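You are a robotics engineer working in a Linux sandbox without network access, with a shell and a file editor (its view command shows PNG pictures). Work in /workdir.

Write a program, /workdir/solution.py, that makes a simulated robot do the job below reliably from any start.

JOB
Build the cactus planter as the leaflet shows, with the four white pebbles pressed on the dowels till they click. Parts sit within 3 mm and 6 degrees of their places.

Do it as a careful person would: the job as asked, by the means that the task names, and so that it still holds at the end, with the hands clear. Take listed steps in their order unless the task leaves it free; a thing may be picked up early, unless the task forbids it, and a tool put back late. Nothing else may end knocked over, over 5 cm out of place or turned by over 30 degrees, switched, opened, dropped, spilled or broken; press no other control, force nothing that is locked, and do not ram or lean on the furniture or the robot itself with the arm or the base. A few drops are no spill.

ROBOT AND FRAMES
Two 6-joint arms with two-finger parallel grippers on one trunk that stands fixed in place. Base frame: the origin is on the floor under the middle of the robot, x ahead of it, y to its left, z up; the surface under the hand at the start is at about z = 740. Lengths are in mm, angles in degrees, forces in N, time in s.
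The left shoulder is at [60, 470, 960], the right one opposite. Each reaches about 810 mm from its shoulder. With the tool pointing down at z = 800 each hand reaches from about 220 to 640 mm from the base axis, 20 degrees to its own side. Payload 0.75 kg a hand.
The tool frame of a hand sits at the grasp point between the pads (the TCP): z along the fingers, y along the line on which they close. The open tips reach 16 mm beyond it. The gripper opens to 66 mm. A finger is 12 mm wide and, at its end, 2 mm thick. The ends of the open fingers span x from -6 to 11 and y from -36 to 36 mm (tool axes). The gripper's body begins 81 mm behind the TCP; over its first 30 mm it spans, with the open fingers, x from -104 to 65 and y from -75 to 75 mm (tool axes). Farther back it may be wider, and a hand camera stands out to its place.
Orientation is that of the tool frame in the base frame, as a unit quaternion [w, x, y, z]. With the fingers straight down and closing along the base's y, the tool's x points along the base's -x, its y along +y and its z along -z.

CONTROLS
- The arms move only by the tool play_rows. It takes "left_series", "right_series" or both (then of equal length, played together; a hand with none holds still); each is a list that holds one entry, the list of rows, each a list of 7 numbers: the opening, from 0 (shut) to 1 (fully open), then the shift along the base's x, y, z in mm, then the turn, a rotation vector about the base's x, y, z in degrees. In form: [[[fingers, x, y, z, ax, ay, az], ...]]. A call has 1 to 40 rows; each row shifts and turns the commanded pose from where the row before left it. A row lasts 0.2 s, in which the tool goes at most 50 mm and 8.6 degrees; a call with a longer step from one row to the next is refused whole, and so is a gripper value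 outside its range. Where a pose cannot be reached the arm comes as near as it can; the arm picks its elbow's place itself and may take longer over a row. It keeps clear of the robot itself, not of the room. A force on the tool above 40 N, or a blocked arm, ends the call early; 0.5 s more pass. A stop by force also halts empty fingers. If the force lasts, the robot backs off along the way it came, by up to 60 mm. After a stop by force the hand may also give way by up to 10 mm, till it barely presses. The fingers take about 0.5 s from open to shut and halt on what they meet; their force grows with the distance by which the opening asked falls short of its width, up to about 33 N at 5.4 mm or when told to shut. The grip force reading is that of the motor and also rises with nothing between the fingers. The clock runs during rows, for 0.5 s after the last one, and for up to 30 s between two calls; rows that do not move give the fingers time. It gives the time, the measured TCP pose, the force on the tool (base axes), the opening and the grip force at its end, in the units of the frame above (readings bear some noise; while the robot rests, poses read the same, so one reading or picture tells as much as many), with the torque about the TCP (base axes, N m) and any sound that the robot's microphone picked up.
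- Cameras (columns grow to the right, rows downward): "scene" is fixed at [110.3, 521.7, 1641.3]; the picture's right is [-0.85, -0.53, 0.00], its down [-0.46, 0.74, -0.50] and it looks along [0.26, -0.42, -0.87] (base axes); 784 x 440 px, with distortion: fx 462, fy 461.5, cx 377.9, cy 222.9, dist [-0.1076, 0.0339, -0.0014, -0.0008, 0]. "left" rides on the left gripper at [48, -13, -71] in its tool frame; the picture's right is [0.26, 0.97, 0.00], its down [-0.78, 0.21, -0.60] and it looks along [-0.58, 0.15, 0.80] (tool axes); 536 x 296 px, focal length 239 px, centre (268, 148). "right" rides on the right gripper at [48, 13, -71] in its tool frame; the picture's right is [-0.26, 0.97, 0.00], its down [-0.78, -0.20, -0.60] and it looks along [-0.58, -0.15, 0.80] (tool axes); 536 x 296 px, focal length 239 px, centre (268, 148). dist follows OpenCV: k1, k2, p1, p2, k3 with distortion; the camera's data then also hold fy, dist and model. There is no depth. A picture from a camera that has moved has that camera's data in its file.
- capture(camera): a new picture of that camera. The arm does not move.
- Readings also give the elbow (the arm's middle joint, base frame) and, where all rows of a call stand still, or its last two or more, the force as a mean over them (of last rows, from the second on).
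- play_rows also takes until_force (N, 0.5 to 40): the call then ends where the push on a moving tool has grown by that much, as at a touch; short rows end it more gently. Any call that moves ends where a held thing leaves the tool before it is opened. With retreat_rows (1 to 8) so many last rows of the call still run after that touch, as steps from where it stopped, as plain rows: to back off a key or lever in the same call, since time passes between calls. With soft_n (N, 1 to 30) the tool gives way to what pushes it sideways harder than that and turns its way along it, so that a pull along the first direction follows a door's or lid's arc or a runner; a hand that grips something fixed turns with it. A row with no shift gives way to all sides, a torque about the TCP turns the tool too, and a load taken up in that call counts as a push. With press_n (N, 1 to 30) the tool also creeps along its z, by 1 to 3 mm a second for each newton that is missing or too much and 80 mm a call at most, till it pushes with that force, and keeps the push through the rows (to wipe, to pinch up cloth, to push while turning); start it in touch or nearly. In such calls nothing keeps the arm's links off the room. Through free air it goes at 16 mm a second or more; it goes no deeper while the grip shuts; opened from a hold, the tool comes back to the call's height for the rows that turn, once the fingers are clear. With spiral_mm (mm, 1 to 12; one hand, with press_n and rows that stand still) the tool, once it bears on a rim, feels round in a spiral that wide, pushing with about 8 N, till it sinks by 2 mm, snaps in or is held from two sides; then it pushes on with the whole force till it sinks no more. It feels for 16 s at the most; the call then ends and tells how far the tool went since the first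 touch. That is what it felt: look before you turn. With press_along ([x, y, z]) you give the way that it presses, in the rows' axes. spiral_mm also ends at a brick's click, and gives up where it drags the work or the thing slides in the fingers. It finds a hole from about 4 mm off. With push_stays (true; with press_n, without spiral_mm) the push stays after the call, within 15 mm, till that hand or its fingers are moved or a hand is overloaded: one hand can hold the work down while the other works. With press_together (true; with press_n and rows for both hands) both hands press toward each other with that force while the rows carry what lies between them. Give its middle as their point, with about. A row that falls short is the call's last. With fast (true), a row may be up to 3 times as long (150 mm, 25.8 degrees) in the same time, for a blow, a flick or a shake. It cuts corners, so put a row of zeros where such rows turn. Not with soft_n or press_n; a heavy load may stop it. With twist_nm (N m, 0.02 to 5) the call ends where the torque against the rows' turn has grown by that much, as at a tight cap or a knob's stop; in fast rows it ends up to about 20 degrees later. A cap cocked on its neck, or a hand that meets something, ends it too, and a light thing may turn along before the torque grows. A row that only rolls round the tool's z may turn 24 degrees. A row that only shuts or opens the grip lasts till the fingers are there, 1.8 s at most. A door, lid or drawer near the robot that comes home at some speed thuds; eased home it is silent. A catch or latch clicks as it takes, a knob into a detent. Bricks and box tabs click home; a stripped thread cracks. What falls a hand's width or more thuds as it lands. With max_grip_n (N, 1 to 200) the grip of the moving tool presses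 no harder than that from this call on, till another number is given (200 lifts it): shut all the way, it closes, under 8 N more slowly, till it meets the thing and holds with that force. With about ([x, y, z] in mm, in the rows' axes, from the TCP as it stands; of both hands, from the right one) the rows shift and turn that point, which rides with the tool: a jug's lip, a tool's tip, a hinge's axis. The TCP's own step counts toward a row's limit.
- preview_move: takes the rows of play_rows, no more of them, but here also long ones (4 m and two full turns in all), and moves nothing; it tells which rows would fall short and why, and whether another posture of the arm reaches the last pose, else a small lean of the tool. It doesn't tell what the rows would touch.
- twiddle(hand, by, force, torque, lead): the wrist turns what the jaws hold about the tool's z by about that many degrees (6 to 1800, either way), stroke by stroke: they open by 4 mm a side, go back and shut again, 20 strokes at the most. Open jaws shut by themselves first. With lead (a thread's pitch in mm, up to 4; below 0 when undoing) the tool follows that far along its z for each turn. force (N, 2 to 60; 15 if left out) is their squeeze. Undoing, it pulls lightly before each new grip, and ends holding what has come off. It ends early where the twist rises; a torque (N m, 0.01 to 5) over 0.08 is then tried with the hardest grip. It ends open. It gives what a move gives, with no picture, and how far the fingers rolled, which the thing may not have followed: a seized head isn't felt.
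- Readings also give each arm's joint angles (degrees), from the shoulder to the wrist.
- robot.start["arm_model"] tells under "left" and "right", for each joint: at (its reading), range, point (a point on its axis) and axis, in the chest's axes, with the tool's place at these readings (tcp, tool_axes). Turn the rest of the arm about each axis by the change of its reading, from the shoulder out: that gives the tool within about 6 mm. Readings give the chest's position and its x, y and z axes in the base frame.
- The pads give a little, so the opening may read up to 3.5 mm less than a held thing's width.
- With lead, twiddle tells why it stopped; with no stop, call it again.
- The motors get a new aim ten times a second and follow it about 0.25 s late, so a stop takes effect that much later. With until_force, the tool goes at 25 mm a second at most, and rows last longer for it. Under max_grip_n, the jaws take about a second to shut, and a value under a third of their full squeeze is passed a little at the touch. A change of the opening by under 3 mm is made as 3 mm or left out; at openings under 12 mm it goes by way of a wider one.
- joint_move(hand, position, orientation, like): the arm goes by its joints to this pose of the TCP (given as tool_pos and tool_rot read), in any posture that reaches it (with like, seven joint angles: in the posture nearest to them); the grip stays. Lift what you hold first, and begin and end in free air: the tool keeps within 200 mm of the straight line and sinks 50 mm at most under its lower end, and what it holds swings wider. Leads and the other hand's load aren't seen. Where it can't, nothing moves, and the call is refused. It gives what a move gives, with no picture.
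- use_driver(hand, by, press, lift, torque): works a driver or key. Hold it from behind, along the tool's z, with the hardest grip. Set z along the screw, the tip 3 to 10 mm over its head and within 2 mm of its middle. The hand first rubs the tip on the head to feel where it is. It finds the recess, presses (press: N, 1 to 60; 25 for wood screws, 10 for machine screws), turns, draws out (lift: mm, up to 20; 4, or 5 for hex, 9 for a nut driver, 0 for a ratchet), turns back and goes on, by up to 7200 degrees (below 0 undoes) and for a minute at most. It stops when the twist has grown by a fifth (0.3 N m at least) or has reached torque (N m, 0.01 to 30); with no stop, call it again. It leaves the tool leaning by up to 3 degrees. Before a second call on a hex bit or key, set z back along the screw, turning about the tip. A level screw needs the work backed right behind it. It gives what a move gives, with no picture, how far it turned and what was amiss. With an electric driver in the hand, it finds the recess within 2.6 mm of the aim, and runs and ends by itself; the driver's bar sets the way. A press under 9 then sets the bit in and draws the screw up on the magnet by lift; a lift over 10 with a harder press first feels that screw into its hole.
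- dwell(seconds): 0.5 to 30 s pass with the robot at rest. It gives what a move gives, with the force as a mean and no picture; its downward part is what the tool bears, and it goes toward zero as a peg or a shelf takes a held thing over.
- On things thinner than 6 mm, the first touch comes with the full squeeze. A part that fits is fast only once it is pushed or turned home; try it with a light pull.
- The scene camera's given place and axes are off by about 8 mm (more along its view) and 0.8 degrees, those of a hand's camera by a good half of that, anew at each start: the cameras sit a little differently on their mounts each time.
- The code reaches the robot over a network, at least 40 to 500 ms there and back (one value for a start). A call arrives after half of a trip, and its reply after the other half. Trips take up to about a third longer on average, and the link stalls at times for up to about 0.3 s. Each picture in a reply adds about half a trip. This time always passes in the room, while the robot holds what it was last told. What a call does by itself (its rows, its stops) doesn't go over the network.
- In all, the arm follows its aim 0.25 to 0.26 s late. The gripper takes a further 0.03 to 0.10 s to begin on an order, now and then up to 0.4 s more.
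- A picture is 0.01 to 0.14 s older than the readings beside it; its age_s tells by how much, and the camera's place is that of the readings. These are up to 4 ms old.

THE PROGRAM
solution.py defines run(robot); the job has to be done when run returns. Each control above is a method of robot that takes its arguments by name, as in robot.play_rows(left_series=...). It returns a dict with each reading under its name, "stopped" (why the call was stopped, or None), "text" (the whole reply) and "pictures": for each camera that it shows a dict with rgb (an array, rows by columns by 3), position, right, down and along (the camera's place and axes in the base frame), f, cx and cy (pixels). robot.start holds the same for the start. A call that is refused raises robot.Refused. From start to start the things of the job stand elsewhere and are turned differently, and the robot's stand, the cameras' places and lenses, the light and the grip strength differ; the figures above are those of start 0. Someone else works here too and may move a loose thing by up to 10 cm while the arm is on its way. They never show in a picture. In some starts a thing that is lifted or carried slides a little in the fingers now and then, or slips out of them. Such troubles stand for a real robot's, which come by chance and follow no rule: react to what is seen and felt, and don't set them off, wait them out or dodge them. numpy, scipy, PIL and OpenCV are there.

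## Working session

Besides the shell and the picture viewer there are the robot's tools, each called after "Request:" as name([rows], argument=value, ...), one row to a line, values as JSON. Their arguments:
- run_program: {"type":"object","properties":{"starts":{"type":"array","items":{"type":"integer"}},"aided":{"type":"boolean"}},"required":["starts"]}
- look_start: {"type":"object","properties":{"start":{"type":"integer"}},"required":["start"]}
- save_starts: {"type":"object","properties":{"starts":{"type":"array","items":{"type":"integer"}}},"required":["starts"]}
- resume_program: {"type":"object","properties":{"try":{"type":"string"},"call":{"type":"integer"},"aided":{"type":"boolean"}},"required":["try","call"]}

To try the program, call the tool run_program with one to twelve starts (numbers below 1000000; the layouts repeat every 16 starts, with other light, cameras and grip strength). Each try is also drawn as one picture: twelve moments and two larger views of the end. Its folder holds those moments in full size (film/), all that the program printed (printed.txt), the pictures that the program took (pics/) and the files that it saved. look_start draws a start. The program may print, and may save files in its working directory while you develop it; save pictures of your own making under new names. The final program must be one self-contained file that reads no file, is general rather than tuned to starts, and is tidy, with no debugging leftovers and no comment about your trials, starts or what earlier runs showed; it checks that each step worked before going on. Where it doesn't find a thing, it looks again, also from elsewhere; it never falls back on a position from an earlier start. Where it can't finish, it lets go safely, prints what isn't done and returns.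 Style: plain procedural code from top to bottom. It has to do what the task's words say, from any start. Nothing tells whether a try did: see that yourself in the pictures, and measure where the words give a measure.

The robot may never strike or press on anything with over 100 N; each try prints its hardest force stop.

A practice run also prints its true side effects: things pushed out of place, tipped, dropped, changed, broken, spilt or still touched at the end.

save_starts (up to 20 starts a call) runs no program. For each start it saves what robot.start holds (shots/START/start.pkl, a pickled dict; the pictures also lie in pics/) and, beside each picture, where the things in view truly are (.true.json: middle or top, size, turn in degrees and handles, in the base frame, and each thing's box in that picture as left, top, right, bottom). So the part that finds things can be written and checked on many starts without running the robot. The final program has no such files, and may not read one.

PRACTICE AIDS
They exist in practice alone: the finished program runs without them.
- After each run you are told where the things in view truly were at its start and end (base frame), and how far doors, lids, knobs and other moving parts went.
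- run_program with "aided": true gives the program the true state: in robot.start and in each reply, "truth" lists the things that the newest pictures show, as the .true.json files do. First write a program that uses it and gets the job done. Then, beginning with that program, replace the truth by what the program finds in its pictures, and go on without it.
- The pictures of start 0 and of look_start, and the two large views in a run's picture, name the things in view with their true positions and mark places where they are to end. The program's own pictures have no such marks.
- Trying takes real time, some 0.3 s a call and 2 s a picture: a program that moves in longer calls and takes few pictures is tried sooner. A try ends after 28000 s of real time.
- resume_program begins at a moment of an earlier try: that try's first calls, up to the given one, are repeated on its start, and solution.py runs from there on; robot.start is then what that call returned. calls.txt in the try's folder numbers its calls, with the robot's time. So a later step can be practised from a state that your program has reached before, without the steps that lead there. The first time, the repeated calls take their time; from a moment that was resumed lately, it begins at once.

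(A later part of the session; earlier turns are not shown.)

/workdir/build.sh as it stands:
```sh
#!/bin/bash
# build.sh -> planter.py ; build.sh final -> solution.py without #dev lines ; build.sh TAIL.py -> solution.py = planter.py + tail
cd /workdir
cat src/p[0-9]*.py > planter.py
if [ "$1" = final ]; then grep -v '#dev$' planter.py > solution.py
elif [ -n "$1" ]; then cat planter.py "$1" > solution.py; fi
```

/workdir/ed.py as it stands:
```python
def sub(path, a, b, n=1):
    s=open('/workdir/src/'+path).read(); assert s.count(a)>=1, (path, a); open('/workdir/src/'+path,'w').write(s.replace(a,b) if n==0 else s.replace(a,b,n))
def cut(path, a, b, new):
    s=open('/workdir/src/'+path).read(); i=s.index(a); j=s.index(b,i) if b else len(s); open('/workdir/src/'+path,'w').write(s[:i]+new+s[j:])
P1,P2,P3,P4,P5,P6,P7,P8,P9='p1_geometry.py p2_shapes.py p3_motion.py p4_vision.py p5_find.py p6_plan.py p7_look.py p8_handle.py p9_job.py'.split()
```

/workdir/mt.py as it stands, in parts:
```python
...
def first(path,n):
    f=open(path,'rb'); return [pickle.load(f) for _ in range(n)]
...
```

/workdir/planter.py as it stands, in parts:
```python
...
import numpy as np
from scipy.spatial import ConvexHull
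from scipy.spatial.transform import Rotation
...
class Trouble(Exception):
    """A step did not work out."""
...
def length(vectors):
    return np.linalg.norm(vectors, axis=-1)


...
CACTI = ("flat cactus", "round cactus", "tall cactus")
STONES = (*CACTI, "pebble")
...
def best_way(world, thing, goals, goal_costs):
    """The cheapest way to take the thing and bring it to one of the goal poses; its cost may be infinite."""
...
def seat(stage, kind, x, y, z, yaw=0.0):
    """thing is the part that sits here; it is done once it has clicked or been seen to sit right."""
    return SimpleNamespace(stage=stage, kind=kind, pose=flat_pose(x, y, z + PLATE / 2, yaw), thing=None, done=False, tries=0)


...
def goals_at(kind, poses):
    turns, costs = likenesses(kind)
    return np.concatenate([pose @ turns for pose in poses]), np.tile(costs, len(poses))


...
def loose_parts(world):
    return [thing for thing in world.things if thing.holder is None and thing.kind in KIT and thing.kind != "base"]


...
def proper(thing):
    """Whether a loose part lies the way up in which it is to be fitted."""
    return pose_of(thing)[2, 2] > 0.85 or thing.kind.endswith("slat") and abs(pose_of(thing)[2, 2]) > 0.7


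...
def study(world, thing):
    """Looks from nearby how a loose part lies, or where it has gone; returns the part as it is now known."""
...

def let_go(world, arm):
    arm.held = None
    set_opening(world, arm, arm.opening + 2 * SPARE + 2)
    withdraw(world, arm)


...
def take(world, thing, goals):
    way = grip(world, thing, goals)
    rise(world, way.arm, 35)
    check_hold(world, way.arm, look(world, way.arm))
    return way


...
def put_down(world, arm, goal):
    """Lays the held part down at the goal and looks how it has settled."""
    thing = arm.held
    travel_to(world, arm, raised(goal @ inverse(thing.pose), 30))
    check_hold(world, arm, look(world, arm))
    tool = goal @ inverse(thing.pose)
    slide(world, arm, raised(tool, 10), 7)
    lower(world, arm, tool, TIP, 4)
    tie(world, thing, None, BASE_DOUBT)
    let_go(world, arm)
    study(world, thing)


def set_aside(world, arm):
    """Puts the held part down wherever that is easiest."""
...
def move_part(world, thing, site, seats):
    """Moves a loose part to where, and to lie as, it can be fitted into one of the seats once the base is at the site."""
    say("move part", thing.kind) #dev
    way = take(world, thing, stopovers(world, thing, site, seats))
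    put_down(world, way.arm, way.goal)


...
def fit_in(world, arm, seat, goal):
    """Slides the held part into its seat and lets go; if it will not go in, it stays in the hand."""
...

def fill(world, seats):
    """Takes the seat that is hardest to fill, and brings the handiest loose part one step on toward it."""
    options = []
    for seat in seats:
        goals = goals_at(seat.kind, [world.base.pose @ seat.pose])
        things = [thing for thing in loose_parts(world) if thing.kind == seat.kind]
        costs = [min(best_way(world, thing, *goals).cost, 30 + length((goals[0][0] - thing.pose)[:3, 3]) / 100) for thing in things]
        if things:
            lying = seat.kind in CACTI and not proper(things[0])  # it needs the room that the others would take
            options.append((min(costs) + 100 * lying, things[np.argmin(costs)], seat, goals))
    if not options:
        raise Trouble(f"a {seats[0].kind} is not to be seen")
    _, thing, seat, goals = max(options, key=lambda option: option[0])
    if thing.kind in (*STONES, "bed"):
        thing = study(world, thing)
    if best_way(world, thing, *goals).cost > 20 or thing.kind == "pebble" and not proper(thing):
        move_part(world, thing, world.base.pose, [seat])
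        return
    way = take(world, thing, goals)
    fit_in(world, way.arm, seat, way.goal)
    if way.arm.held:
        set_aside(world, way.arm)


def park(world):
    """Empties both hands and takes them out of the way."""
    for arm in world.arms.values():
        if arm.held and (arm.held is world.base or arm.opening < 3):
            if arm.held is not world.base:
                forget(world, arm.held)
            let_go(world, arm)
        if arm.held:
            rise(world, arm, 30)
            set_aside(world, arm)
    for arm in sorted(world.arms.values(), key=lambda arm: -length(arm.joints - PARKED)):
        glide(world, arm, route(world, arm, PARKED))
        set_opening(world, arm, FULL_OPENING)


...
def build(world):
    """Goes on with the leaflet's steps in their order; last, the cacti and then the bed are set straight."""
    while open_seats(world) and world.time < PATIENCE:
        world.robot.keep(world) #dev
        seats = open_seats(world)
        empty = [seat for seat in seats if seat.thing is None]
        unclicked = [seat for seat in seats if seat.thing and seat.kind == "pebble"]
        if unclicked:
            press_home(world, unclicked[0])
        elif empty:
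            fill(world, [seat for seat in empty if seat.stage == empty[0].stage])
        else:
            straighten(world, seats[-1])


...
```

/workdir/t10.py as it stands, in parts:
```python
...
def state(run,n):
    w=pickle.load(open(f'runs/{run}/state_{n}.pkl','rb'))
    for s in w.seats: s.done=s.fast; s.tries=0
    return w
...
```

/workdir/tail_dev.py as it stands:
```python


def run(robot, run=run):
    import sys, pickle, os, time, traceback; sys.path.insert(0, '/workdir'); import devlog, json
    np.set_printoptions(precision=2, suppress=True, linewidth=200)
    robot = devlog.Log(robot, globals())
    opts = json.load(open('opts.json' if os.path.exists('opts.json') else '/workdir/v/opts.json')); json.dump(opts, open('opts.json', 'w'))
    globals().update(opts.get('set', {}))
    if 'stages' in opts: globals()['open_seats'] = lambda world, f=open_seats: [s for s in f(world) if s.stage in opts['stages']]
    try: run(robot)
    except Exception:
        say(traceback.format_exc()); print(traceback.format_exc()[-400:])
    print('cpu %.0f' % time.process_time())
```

```bash
cd /workdir; python - <<'E'
from ed import *
sub(P1,"from scipy.spatial import ConvexHull","from scipy.optimize import linear_sum_assignment\nfrom scipy.spatial import ConvexHull")
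cut(P9,"def fill(","def park(",'''def next_pair(world, seats):
    """Shares the loose parts out among these seats; returns the part and the seat that had best be done first."""
    pairs = []
    for kind in sorted({seat.kind for seat in seats}):
        own, things = [seat for seat in seats if seat.kind == kind], [thing for thing in loose_parts(world) if thing.kind == kind]
        poses = [world.base.pose @ seat.pose for seat in own]
        costs = np.array([[min(best_way(world, thing, *goals_at(kind, [pose])).cost, 30 + length((pose - thing.pose)[:3, 3]) / 100)
                           for pose in poses] for thing in things]).reshape(-1, len(own))
        for i, j in zip(*linear_sum_assignment(costs)):
            lying = kind in CACTI and not proper(things[i])  # it needs the room that the others would take
            pairs.append((costs[i, j] + 100 * lying, things[i], own[j]))
    if not pairs:
        raise Trouble(f"a {seats[0].kind} is not to be seen")
    return max(pairs, key=lambda pair: pair[0])[1:]


def fill(world, thing, seat):
    """Brings a loose part into its seat, if need be by way of places where it is turned or changes hands."""
    if thing.kind in (*STONES, "bed"):
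        thing = study(world, thing)
    goals = goals_at(seat.kind, [world.base.pose @ seat.pose])
    for _ in range(5):
        if best_way(world, thing, *goals).cost < 20 and (thing.kind != "pebble" or proper(thing)):
            way = take(world, thing, goals)
            fit_in(world, way.arm, seat, way.goal)
            if way.arm.held:
                set_aside(world, way.arm)
            return
        thing = move_part(world, thing, world.base.pose, [seat])
    raise Trouble(f"a {thing.kind} does not get to where it can be fitted from")


''')
sub(P9,"fill(world, [seat for seat in empty if seat.stage == empty[0].stage])","fill(world, *next_pair(world, [seat for seat in empty if seat.stage == empty[0].stage]))")
sub(P8,'''    """Lays the held part down at the goal and looks how it has settled."""''','''    """Lays the held part down at the goal and looks how it has settled; returns the part as it is now known."""''')
sub(P8,"    let_go(world, arm)\n    study(world, thing)","    let_go(world, arm)\n    return study(world, thing)")
sub(P8,"    put_down(world, way.arm, way.goal)\n","    return put_down(world, way.arm, way.goal)\n")
E
./build.sh; cat > t15.py <<'E'
from t10 import *
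for run,n in (('025_start66',177),('025_start66',279),('025_start66',813),('025_start66',1098),('025_start69',264),('025_start69',553),('025_start69',813)):
    w=state(run,n); t0=time.process_time(); empty=[s for s in w.seats if not s.thing]
    t,s=next_pair(w,[s for s in empty if s.stage==empty[0].stage]); print(run,n,t.kind,t.pose[:3,3].round(),s.pose[:3,3],'%.1f'%(time.process_time()-t0))
E
python t15.py; python -m pyflakes planter.py 2>&1 | head; cat src/p4*.py
```

```text
025_start66 177 long slat [471. 152. 754.] [  0. -38.  15.] 1.0
025_start66 279 short slat [323. 136. 746.] [83.  0. 28.] 0.5
025_start66 813 pebble [ 580. -165.  751.] [83.  38.  58.5] 2.3
025_start66 1098 flat cactus [615.  -2. 778.] [46.   0.  82.5] 0.3
025_start69 264 short slat [427. 150. 754.] [83.  0. 28.] 0.4
025_start69 553 pebble [ 443. -458.  750.] [-83.  -38.   58.5] 2.2
025_start69 813 round cactus [ 393. -190.  762.] [-46.    0.   76.5] 0.4
python3.13: No module named pyflakes


# ---------------------------------------------------------------- what is known

ARM_DOUBT = np.r_[np.array([1.0, 0.6, 0.8, 2.4, 1.5, 2.0]) * DEG,  # joint offsets
                  np.full(3, 0.4 * DEG), 4, 4, 4,  # camera mount
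                  np.full(3, 0.25 * DEG), 4, 3, 2,  # shoulder
                  1, 1]  # upper arm and forearm
VIEW_DOUBT = np.r_[np.full(3, 0.06 * DEG), np.full(3, 0.25)]
SIZE_DOUBT = 0.3  # how far a whole outline may lie outside or inside the shape
GLARE = 0.12  # pixels by which the bright side of an edge spreads over the dark side


def new_world(robot):
    """The unknowns are both arms' calibration and every thing's pose.

    spread is their covariance, drift how far they have been moved since it was last updated."""
    doubt = np.r_[ARM_DOUBT, ARM_DOUBT, np.ones(6 * 22)]
    world = SimpleNamespace(robot=robot, arms={hand: new_arm(hand) for hand in HANDS}, things=[],
                            spread=np.diag(doubt**2), drift=np.zeros(len(doubt)), clutter=np.full((1, 1), TABLE),
                            base=None, seats=leaflet(), clicks=0, surveys=0, dice=np.random.default_rng(0))
    for i, arm in enumerate(world.arms.values()):
        arm.slot = slice(20 * i, 20 * i + 20)
    note(world, robot.start)
    return world


def doubts(across, height, lean, yaw):
    """Standard deviations of a pose, from mm and degrees."""
    return np.array([lean * DEG, lean * DEG, yaw * DEG, across, across, height])


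def loosen(world, thing, doubt):
    """Forgets how well the thing's pose was known."""
    world.spread[thing.slot, :] = world.spread[:, thing.slot] = world.drift[thing.slot] = 0
    world.spread[thing.slot, thing.slot] = np.diag(doubt**2)


def add_thing(world, kind, pose, doubt):
    """A thing's pose is given in the frame of its holder: the room, an arm's tool or another thing."""
    first = min(set(range(40, len(world.spread), 6)) - {thing.slot.start for thing in world.things})
    thing = SimpleNamespace(kind=kind, pose=pose, holder=None, slot=slice(first, first + 6))
    world.things.append(thing)
    loosen(world, thing, doubt)
    return thing


def forget(world, thing):
    world.things = [other for other in world.things if other is not thing]


def riders(world, thing):
    return [other for other in world.things if other.holder is thing]


def holder_frame(thing, view=None):
    if thing.holder is None:
        return np.eye(4)
    if not hasattr(thing.holder, "hand"):
        return pose_of(thing.holder, view)
    if view is not None and view.arm is thing.holder:
        return tool_at(view.arm.true, view.joints)
    return tool_of(thing.holder)


def pose_of(thing, view=None):
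    return holder_frame(thing, view) @ thing.pose


# ---------------------------------------------------------------- pictures

def stated_camera(picture):
    return pose_from(np.array([picture[way] for way in ("right", "down", "along")]).T, picture["position"])


def new_view(arm, picture):
    return SimpleNamespace(arm=arm, joints=joints_for(arm.stated, stated_camera(picture) @ inverse(arm.stated.mount)),
                           opening=arm.opening, rgb=np.ascontiguousarray(picture["rgb"], np.uint8),
                           focus=picture["f"], middle=np.array([picture["cx"], picture["cy"]]) - 0.5)


def camera_of(view):
    return tool_at(view.arm.true, view.joints) @ view.arm.true.mount


def pixels_of(view, camera, points):
    """Where points show in the picture; those behind the camera fall far outside it."""
    seen = (points - camera[:3, 3]) @ camera[:3, :3]
    pixels = seen[..., :2] / np.maximum(seen[..., 2:], 1) * view.focus + view.middle
    return np.where(seen[..., 2:] > 15, pixels, -1e4)


def pixel_rays(view, camera, stride):
    rows, columns = np.mgrid[0:view.rgb.shape[0]:stride, 0:view.rgb.shape[1]:stride]
    pixels = np.c_[columns.ravel(), rows.ravel()] + (stride - 1) / 2
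    return np.c_[(pixels - view.middle) / view.focus, np.ones(len(pixels))] @ camera[:3, :3].T, rows.shape


def sample(image, pixels):
    """The image's values at an array of pixels with two leading axes; 0 outside it."""
    pixels = np.clip(pixels, -100, 2000).astype(np.float32)
    return cv2.remap(image, pixels[..., 0], pixels[..., 1], cv2.INTER_LINEAR)


def mask_fingers(view, margin=1.0):
    """view.clear becomes 1 where the fingers leave the picture free."""
    rays, shape = pixel_rays(view, view.arm.true.mount, 4)
    clear = np.ones(len(rays), np.float32)
    for side, pieces in FINGERS.items():
        for piece in pieces:
            hits = hit_distances(piece, shift(y=side * view.opening / 2), view.arm.true.mount[:3, 3], rays, margin)
            clear[np.isfinite(hits)] = 0
    view.clear = cv2.resize(clear.reshape(shape), view.rgb.shape[1::-1])


# hue in degrees, its tolerance, and the least saturation
HUES = {"blue": (152, 32, 0.16), "orange": (-37, 17, 0.36), "red": (2, 17, 0.3), "pink": (29, 13, 0.35),
        "yellow": (-83, 12, 0.42), "lime": (-107, 12, 0.27), "green": (-127, 13, 0.24), "teal": (-151, 14, 0.22),
        "wood": (-60, 14, 0.31)}


def ramp(values, zero, one):
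    return np.clip((values - zero) / (one - zero), 0, 1)


def table_colour(views):
    """The colour that the bare table has in one camera."""
    grid = np.stack(np.meshgrid(np.arange(320, 620, 8), np.arange(-500, 500, 8), [TABLE]), -1)[:, :, 0]
    colours = []
    for view in views:
        pixels = pixels_of(view, camera_of(view), grid)
        colours.append(sample(view.rgb, pixels)[sample(view.clear, pixels) > 0.99])
    colours = np.concatenate(colours).astype(float) + 1
    warmth = colours[:, 0] / colours[:, 2]
    colours = colours[(warmth > 1.08) & (warmth < 1.7) & (colours[:, 1] > 90)]
    if len(colours) < 500:
        raise Trouble("the table is not to be seen")
    unclipped = colours[colours.max(1) < 250]
    return np.median(unclipped if len(unclipped) > 200 else colours, 0)


def paint(view):
    """view.maps tells for each colour how much each pixel looks like it, from 0 to 255."""
    smooth = cv2.GaussianBlur(view.rgb.astype(np.float32), (0, 0), 0.7)
    red, green, blue = cv2.split(np.log(smooth / view.arm.table_colour.astype(np.float32) + 0.04))
    across, upward = red - green + 0.09, blue - green - 0.17
    hue, saturation = np.degrees(np.arctan2(upward, across)), np.hypot(across, upward)
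    light = np.maximum(red, np.maximum(green, blue - 0.17))
    maps = {name: ramp(abs((hue - middle + 180) % 360 - 180), 1.3 * width, 0.7 * width)
            * ramp(saturation, 0.8 * least, 1.2 * least) for name, (middle, width, least) in HUES.items()}
    maps["blue"] *= ramp(light, -1.1, -0.7)
    maps["dark"] = np.maximum(ramp(light, -0.45, -0.75) * (1 - maps["orange"]), maps["red"])
    maps["white"] = ramp(saturation, 0.18, 0.09) * ramp(light, -0.6, -0.3)
    table = ramp(np.hypot(red - green, blue - green), 0.12, 0.06) * ramp(light, -0.8, -0.5)
    maps["pebble"] = 0.4 * maps["white"] + 0.6 * ramp(blue, -0.4, 0.6)
    maps["bare"] = np.maximum(table, ramp(smooth[..., 1], 235, 248))
    grain = cv2.GaussianBlur(abs(green - cv2.medianBlur(green, 5)), (0, 0), 4)
    maps["gravel"] = ramp(grain, 0.006, 0.018) * ramp(cv2.GaussianBlur(saturation, (0, 0), 3), 0.3, 0.22) \
        * ramp(cv2.GaussianBlur(light, (0, 0), 3), -0.7, -0.4)
    maps["planter"] = np.maximum(maps["orange"], np.maximum(maps["dark"], maps["gravel"]))
    view.maps = {name: (values * 255).astype(np.uint8) for name, values in maps.items()}


# ---------------------------------------------------------------- fitting outlines

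def hidden(world, view, eye, points):
    """Which points lie behind a known thing."""
    out = np.zeros(len(points), bool)
    for thing in world.things:
        pose = pose_of(thing, view)
        for piece in SHAPES[thing.kind]:
            out |= hit_distances(piece, pose, eye, points - eye, -0.3) < 0.995
    return out


def outline(world, view, things):
    """Visible points on the outlines of the things, with the outward direction in the picture."""
    camera = camera_of(view)
    eye = camera[:3, 3]
    parts = []
    for number, thing in enumerate(things):
        pose = pose_of(thing, view)
        local_eye = apply(inverse(pose), eye)
        for piece in SHAPES[thing.kind]:
            facing = np.einsum("nij,nj->ni", piece.faces, local_eye - piece.points) > 0
            rim = facing[:, 0] != facing[:, 1]
            points, ways = piece.points[rim], piece.ways[rim]
            outward = np.cross(ways, points - local_eye)
            outward *= (np.sign(((points - piece.centre) * outward).sum(1)) / length(outward))[:, None]
            points = points + piece.rounding * (outward - piece.faces[rim].sum(1))
            parts.append((np.full(len(points), number), np.full(len(points), COLOURS.index(piece.colour)), points,
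                          apply(pose, points), ways @ pose[:3, :3].T, outward @ pose[:3, :3].T))
    owner, colour, local, points, ways, outward = map(np.concatenate, zip(*parts))
    pixels = pixels_of(view, camera, points)
    keep = sample(view.clear, pixels[None])[0] > 0.5
    keep[keep] = ~hidden(world, view, eye, points[keep])
    normals = (outward @ camera[:3, :3])[:, :2]
    span = np.minimum(length(pixels_of(view, camera, points + ways) - pixels), 20)
    scale = view.focus / length(points - eye)
    return SimpleNamespace(owner=owner[keep], colour=colour[keep], local=local[keep], pixels=pixels[keep],
                           normals=normals[keep] / length(normals[keep])[:, None], span=span[keep], scale=scale[keep])


def find_edges(world, view, things, reach):
    """Looks up to reach pixels to both sides of each outline point for the true edge.

    Far searches go by where the piece's colour ends, near ones by the sharpest change there."""
    edges = outline(world, view, things)
    rows = np.arange(len(edges.owner))
    edges.off, edges.trust = np.zeros(len(rows)), np.zeros(len(rows))
    if not len(rows):
        return edges
    stride, width = max(0.5, reach / 12), 5
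    steps = int(reach / stride) + width + 1
    offsets = np.arange(-steps, steps + 1) * stride
    inner = slice(width, -width)
    lines = edges.pixels[:, None] + edges.normals[:, None] * offsets[:, None]
    beside = edges.normals[:, None, ::-1] * [1, -1]
    colours = sum(sample(view.rgb, lines + beside * k).astype(np.float32) for k in (-1, 0, 1)) / 3
    change = (np.roll(colours, -1, 1) - np.roll(colours, 1, 1))[:, inner]
    contrast = length(change)
    ends = np.zeros(contrast.shape, np.float32)
    for index in np.unique(edges.colour):
        name, own = COLOURS[index], edges.colour == index
        if name == "hole":
            contrast[own] = np.maximum(change[own].sum(2), 0) / np.sqrt(3)
        if name in view.maps:
            step = np.r_[np.ones(width), 0, -np.ones(width)][None] / width / 255
            ends[own] = cv2.filter2D(sample(view.maps[name], lines[own]), cv2.CV_32F, step)[:, inner]
        else:
            ends[own] = np.minimum(contrast[own] / 40, 1)
    clear = cv2.erode(sample(view.clear, lines), np.ones((1, 7)))[:, inner] > 0.6
    signal = ends if reach > 4 else contrast
    peaks = (signal >= np.roll(signal, 1, 1)) & (signal >= np.roll(signal, -1, 1)) & clear
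    peaks[:, [0, -1]] = False
    strength = peaks * (ends if reach > 4 else contrast * np.clip(ends + 0.2, 0, 1))
    best = np.clip((strength * np.exp(-0.5 * (offsets[inner] / reach) ** 2)).argmax(1), 1, signal.shape[1] - 2)
    low, peak, high = (signal[rows, best + k] for k in (-1, 0, 1))
    edges.off = offsets[inner][best] + stride * np.clip((high - low) / (4 * peak - 2 * low - 2 * high + 1e-3), -1, 1)
    edges.off += GLARE * np.sign(change[rows, best].sum(1))
    edges.trust = ramp(strength[rows, best], *((0.2, 0.6) if reach > 4 else (1.5, 7)))
    edges.span *= clear[:, clear.shape[1] // 2]
    return edges


def influence(world, view, thing, origin):
    """How each unknown, and last the view's own error, moves the thing against the camera."""
    arm = view.arm
    out = np.zeros((6, len(world.spread) + 6))
    out[:, -6:] = twists(camera_of(view), origin)
    own = out[:, arm.slot]
    own[:, 6:12] = -out[:, -6:]
    while True:
        frame = holder_frame(thing, view).copy()
        frame[:3, 3] = pose_of(thing, view)[:3, 3]
        out[:, thing.slot] = twists(frame, origin)
        if thing.holder is None or hasattr(thing.holder, "hand"):
            break
        thing = thing.holder
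    if thing.holder is arm:
        out[:, -6:] = 0
        return out
    links = arm_links(arm.true, view.joints)
    own[:, :6] = -joint_twists(arm.true, view.joints, origin)
    own[:, 12:18] = -twists(arm.true.shoulder, origin)
    own[3:, 18:] = -np.c_[links[1][:3, 2], links[2][:3, 0]]
    return out


def misfits(view, camera, pose, edges, rows):
    """How far outline points lie outside their edges, and how that grows as the thing moves."""
    points = apply(pose, edges.local[rows])
    seen = (points - camera[:3, 3]) @ camera[:3, :3]
    normals = edges.normals[rows]
    slopes = seen[:, :2] / seen[:, 2:]
    errors = ((slopes * view.focus + view.middle - edges.pixels[rows]) * normals).sum(1) - edges.off[rows]
    pull = (np.c_[normals, -(normals * slopes).sum(1)] * view.focus / seen[:, 2:]) @ camera[:3, :3].T
    return errors, np.c_[np.cross(points - pose[:3, 3], pull), pull]


def solve_out(matrix, vector, doubt):
    """Normal equations without their last unknowns, which have this doubt."""
    n = len(matrix) - len(doubt)
    gain = np.linalg.solve(matrix[n:, n:] + np.diag(doubt**-2.0), matrix[n:, :n]).T
    return matrix[:n, :n] - gain @ matrix[n:, :n], vector[:n] - gain @ vector[n:]


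def view_equations(world, view, things, edges, blur):
    camera = camera_of(view)
    size = len(world.spread) + 6
    matrix, vector = np.zeros((size, size)), np.zeros(size)
    for number, thing in enumerate(things):
        rows = (edges.owner == number) & (edges.trust > 0)
        if rows.sum() < 4:
            continue
        pose = pose_of(thing, view)
        errors, slopes = misfits(view, camera, pose, edges, rows)
        weights = edges.trust[rows] * np.minimum(edges.span[rows] / 3, 1) / (1 + (errors / (1.6 * blur)) ** 2) ** 2 / blur**2
        holes = edges.colour[rows] == COLOURS.index("hole")
        slopes = np.c_[slopes, slopes, edges.scale[rows] * holes, edges.scale[rows] * ~holes]
        shape_doubt = np.r_[np.full(3, 0.1 / length(CORNERS[thing.kind]).max()), np.full(3, 0.1), SIZE_DOUBT, SIZE_DOUBT]
        small, side = solve_out(slopes.T @ (slopes * weights[:, None]), slopes.T @ (weights * errors), shape_doubt)
        moves = influence(world, view, thing, pose[:3, 3])
        matrix += moves.T @ small @ moves
        vector += moves.T @ side
    return solve_out(matrix, vector, VIEW_DOUBT)


def take_step(world, step):
    world.drift += step
    for arm in world.arms.values():
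        build, change = arm.true, step[arm.slot]
        build.offsets = build.offsets + change[:6]
        build.mount = build.mount @ nudge(change[6:12])
        build.shoulder = build.shoulder @ nudge(change[12:18])
        build.upper += change[18]
        build.fore += change[19]
    for thing in world.things:
        place = thing.pose[:3, 3] + step[thing.slot][3:]
        thing.pose = nudge(step[thing.slot]) @ thing.pose
        thing.pose[:3, 3] = place


def adjust(world, views, things, reaches, learn=True):
    """Fits the calibration and the things' poses to the edges in the views, from coarse to fine."""
    prior = np.linalg.inv(world.spread)
    for reach in reaches:
        found = [find_edges(world, view, things, reach) for view in views]
        for blur in (reach / 2, reach / 3):
            matrix, vector = prior.copy(), prior @ world.drift
            for view, edges in zip(views, found):
                more_matrix, more_vector = view_equations(world, view, things, edges, blur)
                matrix += more_matrix
                vector += more_vector
            take_step(world, -np.linalg.solve(matrix, vector))
    if learn:
        spread = np.linalg.inv(matrix)
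        world.spread = (spread + spread.T) / 2
        world.drift[:] = 0


def support(world, views, things):
    """The length, in pixels, of the things' visible outline, and the share of it that lies on edges."""
    seen = matched = 0.0
    for view in views:
        edges = find_edges(world, view, things, 2.5)
        seen += edges.span.sum()
        matched += (edges.span * edges.trust * ramp(abs(edges.off) / np.maximum(1, 0.7 * edges.scale), 1.6, 0.6)).sum()
    return seen, matched / max(seen, 1)


def snapshot(world):
    return (world.spread.copy(), world.drift.copy(), [(arm, copy(arm.true)) for arm in world.arms.values()],
            [(thing, thing.pose, thing.holder) for thing in world.things])


def restore(world, saved):
    spread, drift, builds, things = saved
    world.spread, world.drift = spread.copy(), drift.copy()
    world.things = [thing for thing, _, _ in things]
    for arm, build in builds:
        arm.true = copy(build)
    for thing, pose, holder in things:
        thing.pose, thing.holder = pose, holder
```

```bash
cd /workdir; df -h . | tail -1; du -sh runs/025_start66 runs; echo '{"set":{"PATIENCE":2500}}' > v/opts.json; ./build.sh tail_dev.py; python -c "import ast;ast.parse(open('solution.py').read())"
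```

```text
/dev/vda        252G  7.7G   74G  10% /
283M	runs/025_start66
4.8G	runs
```

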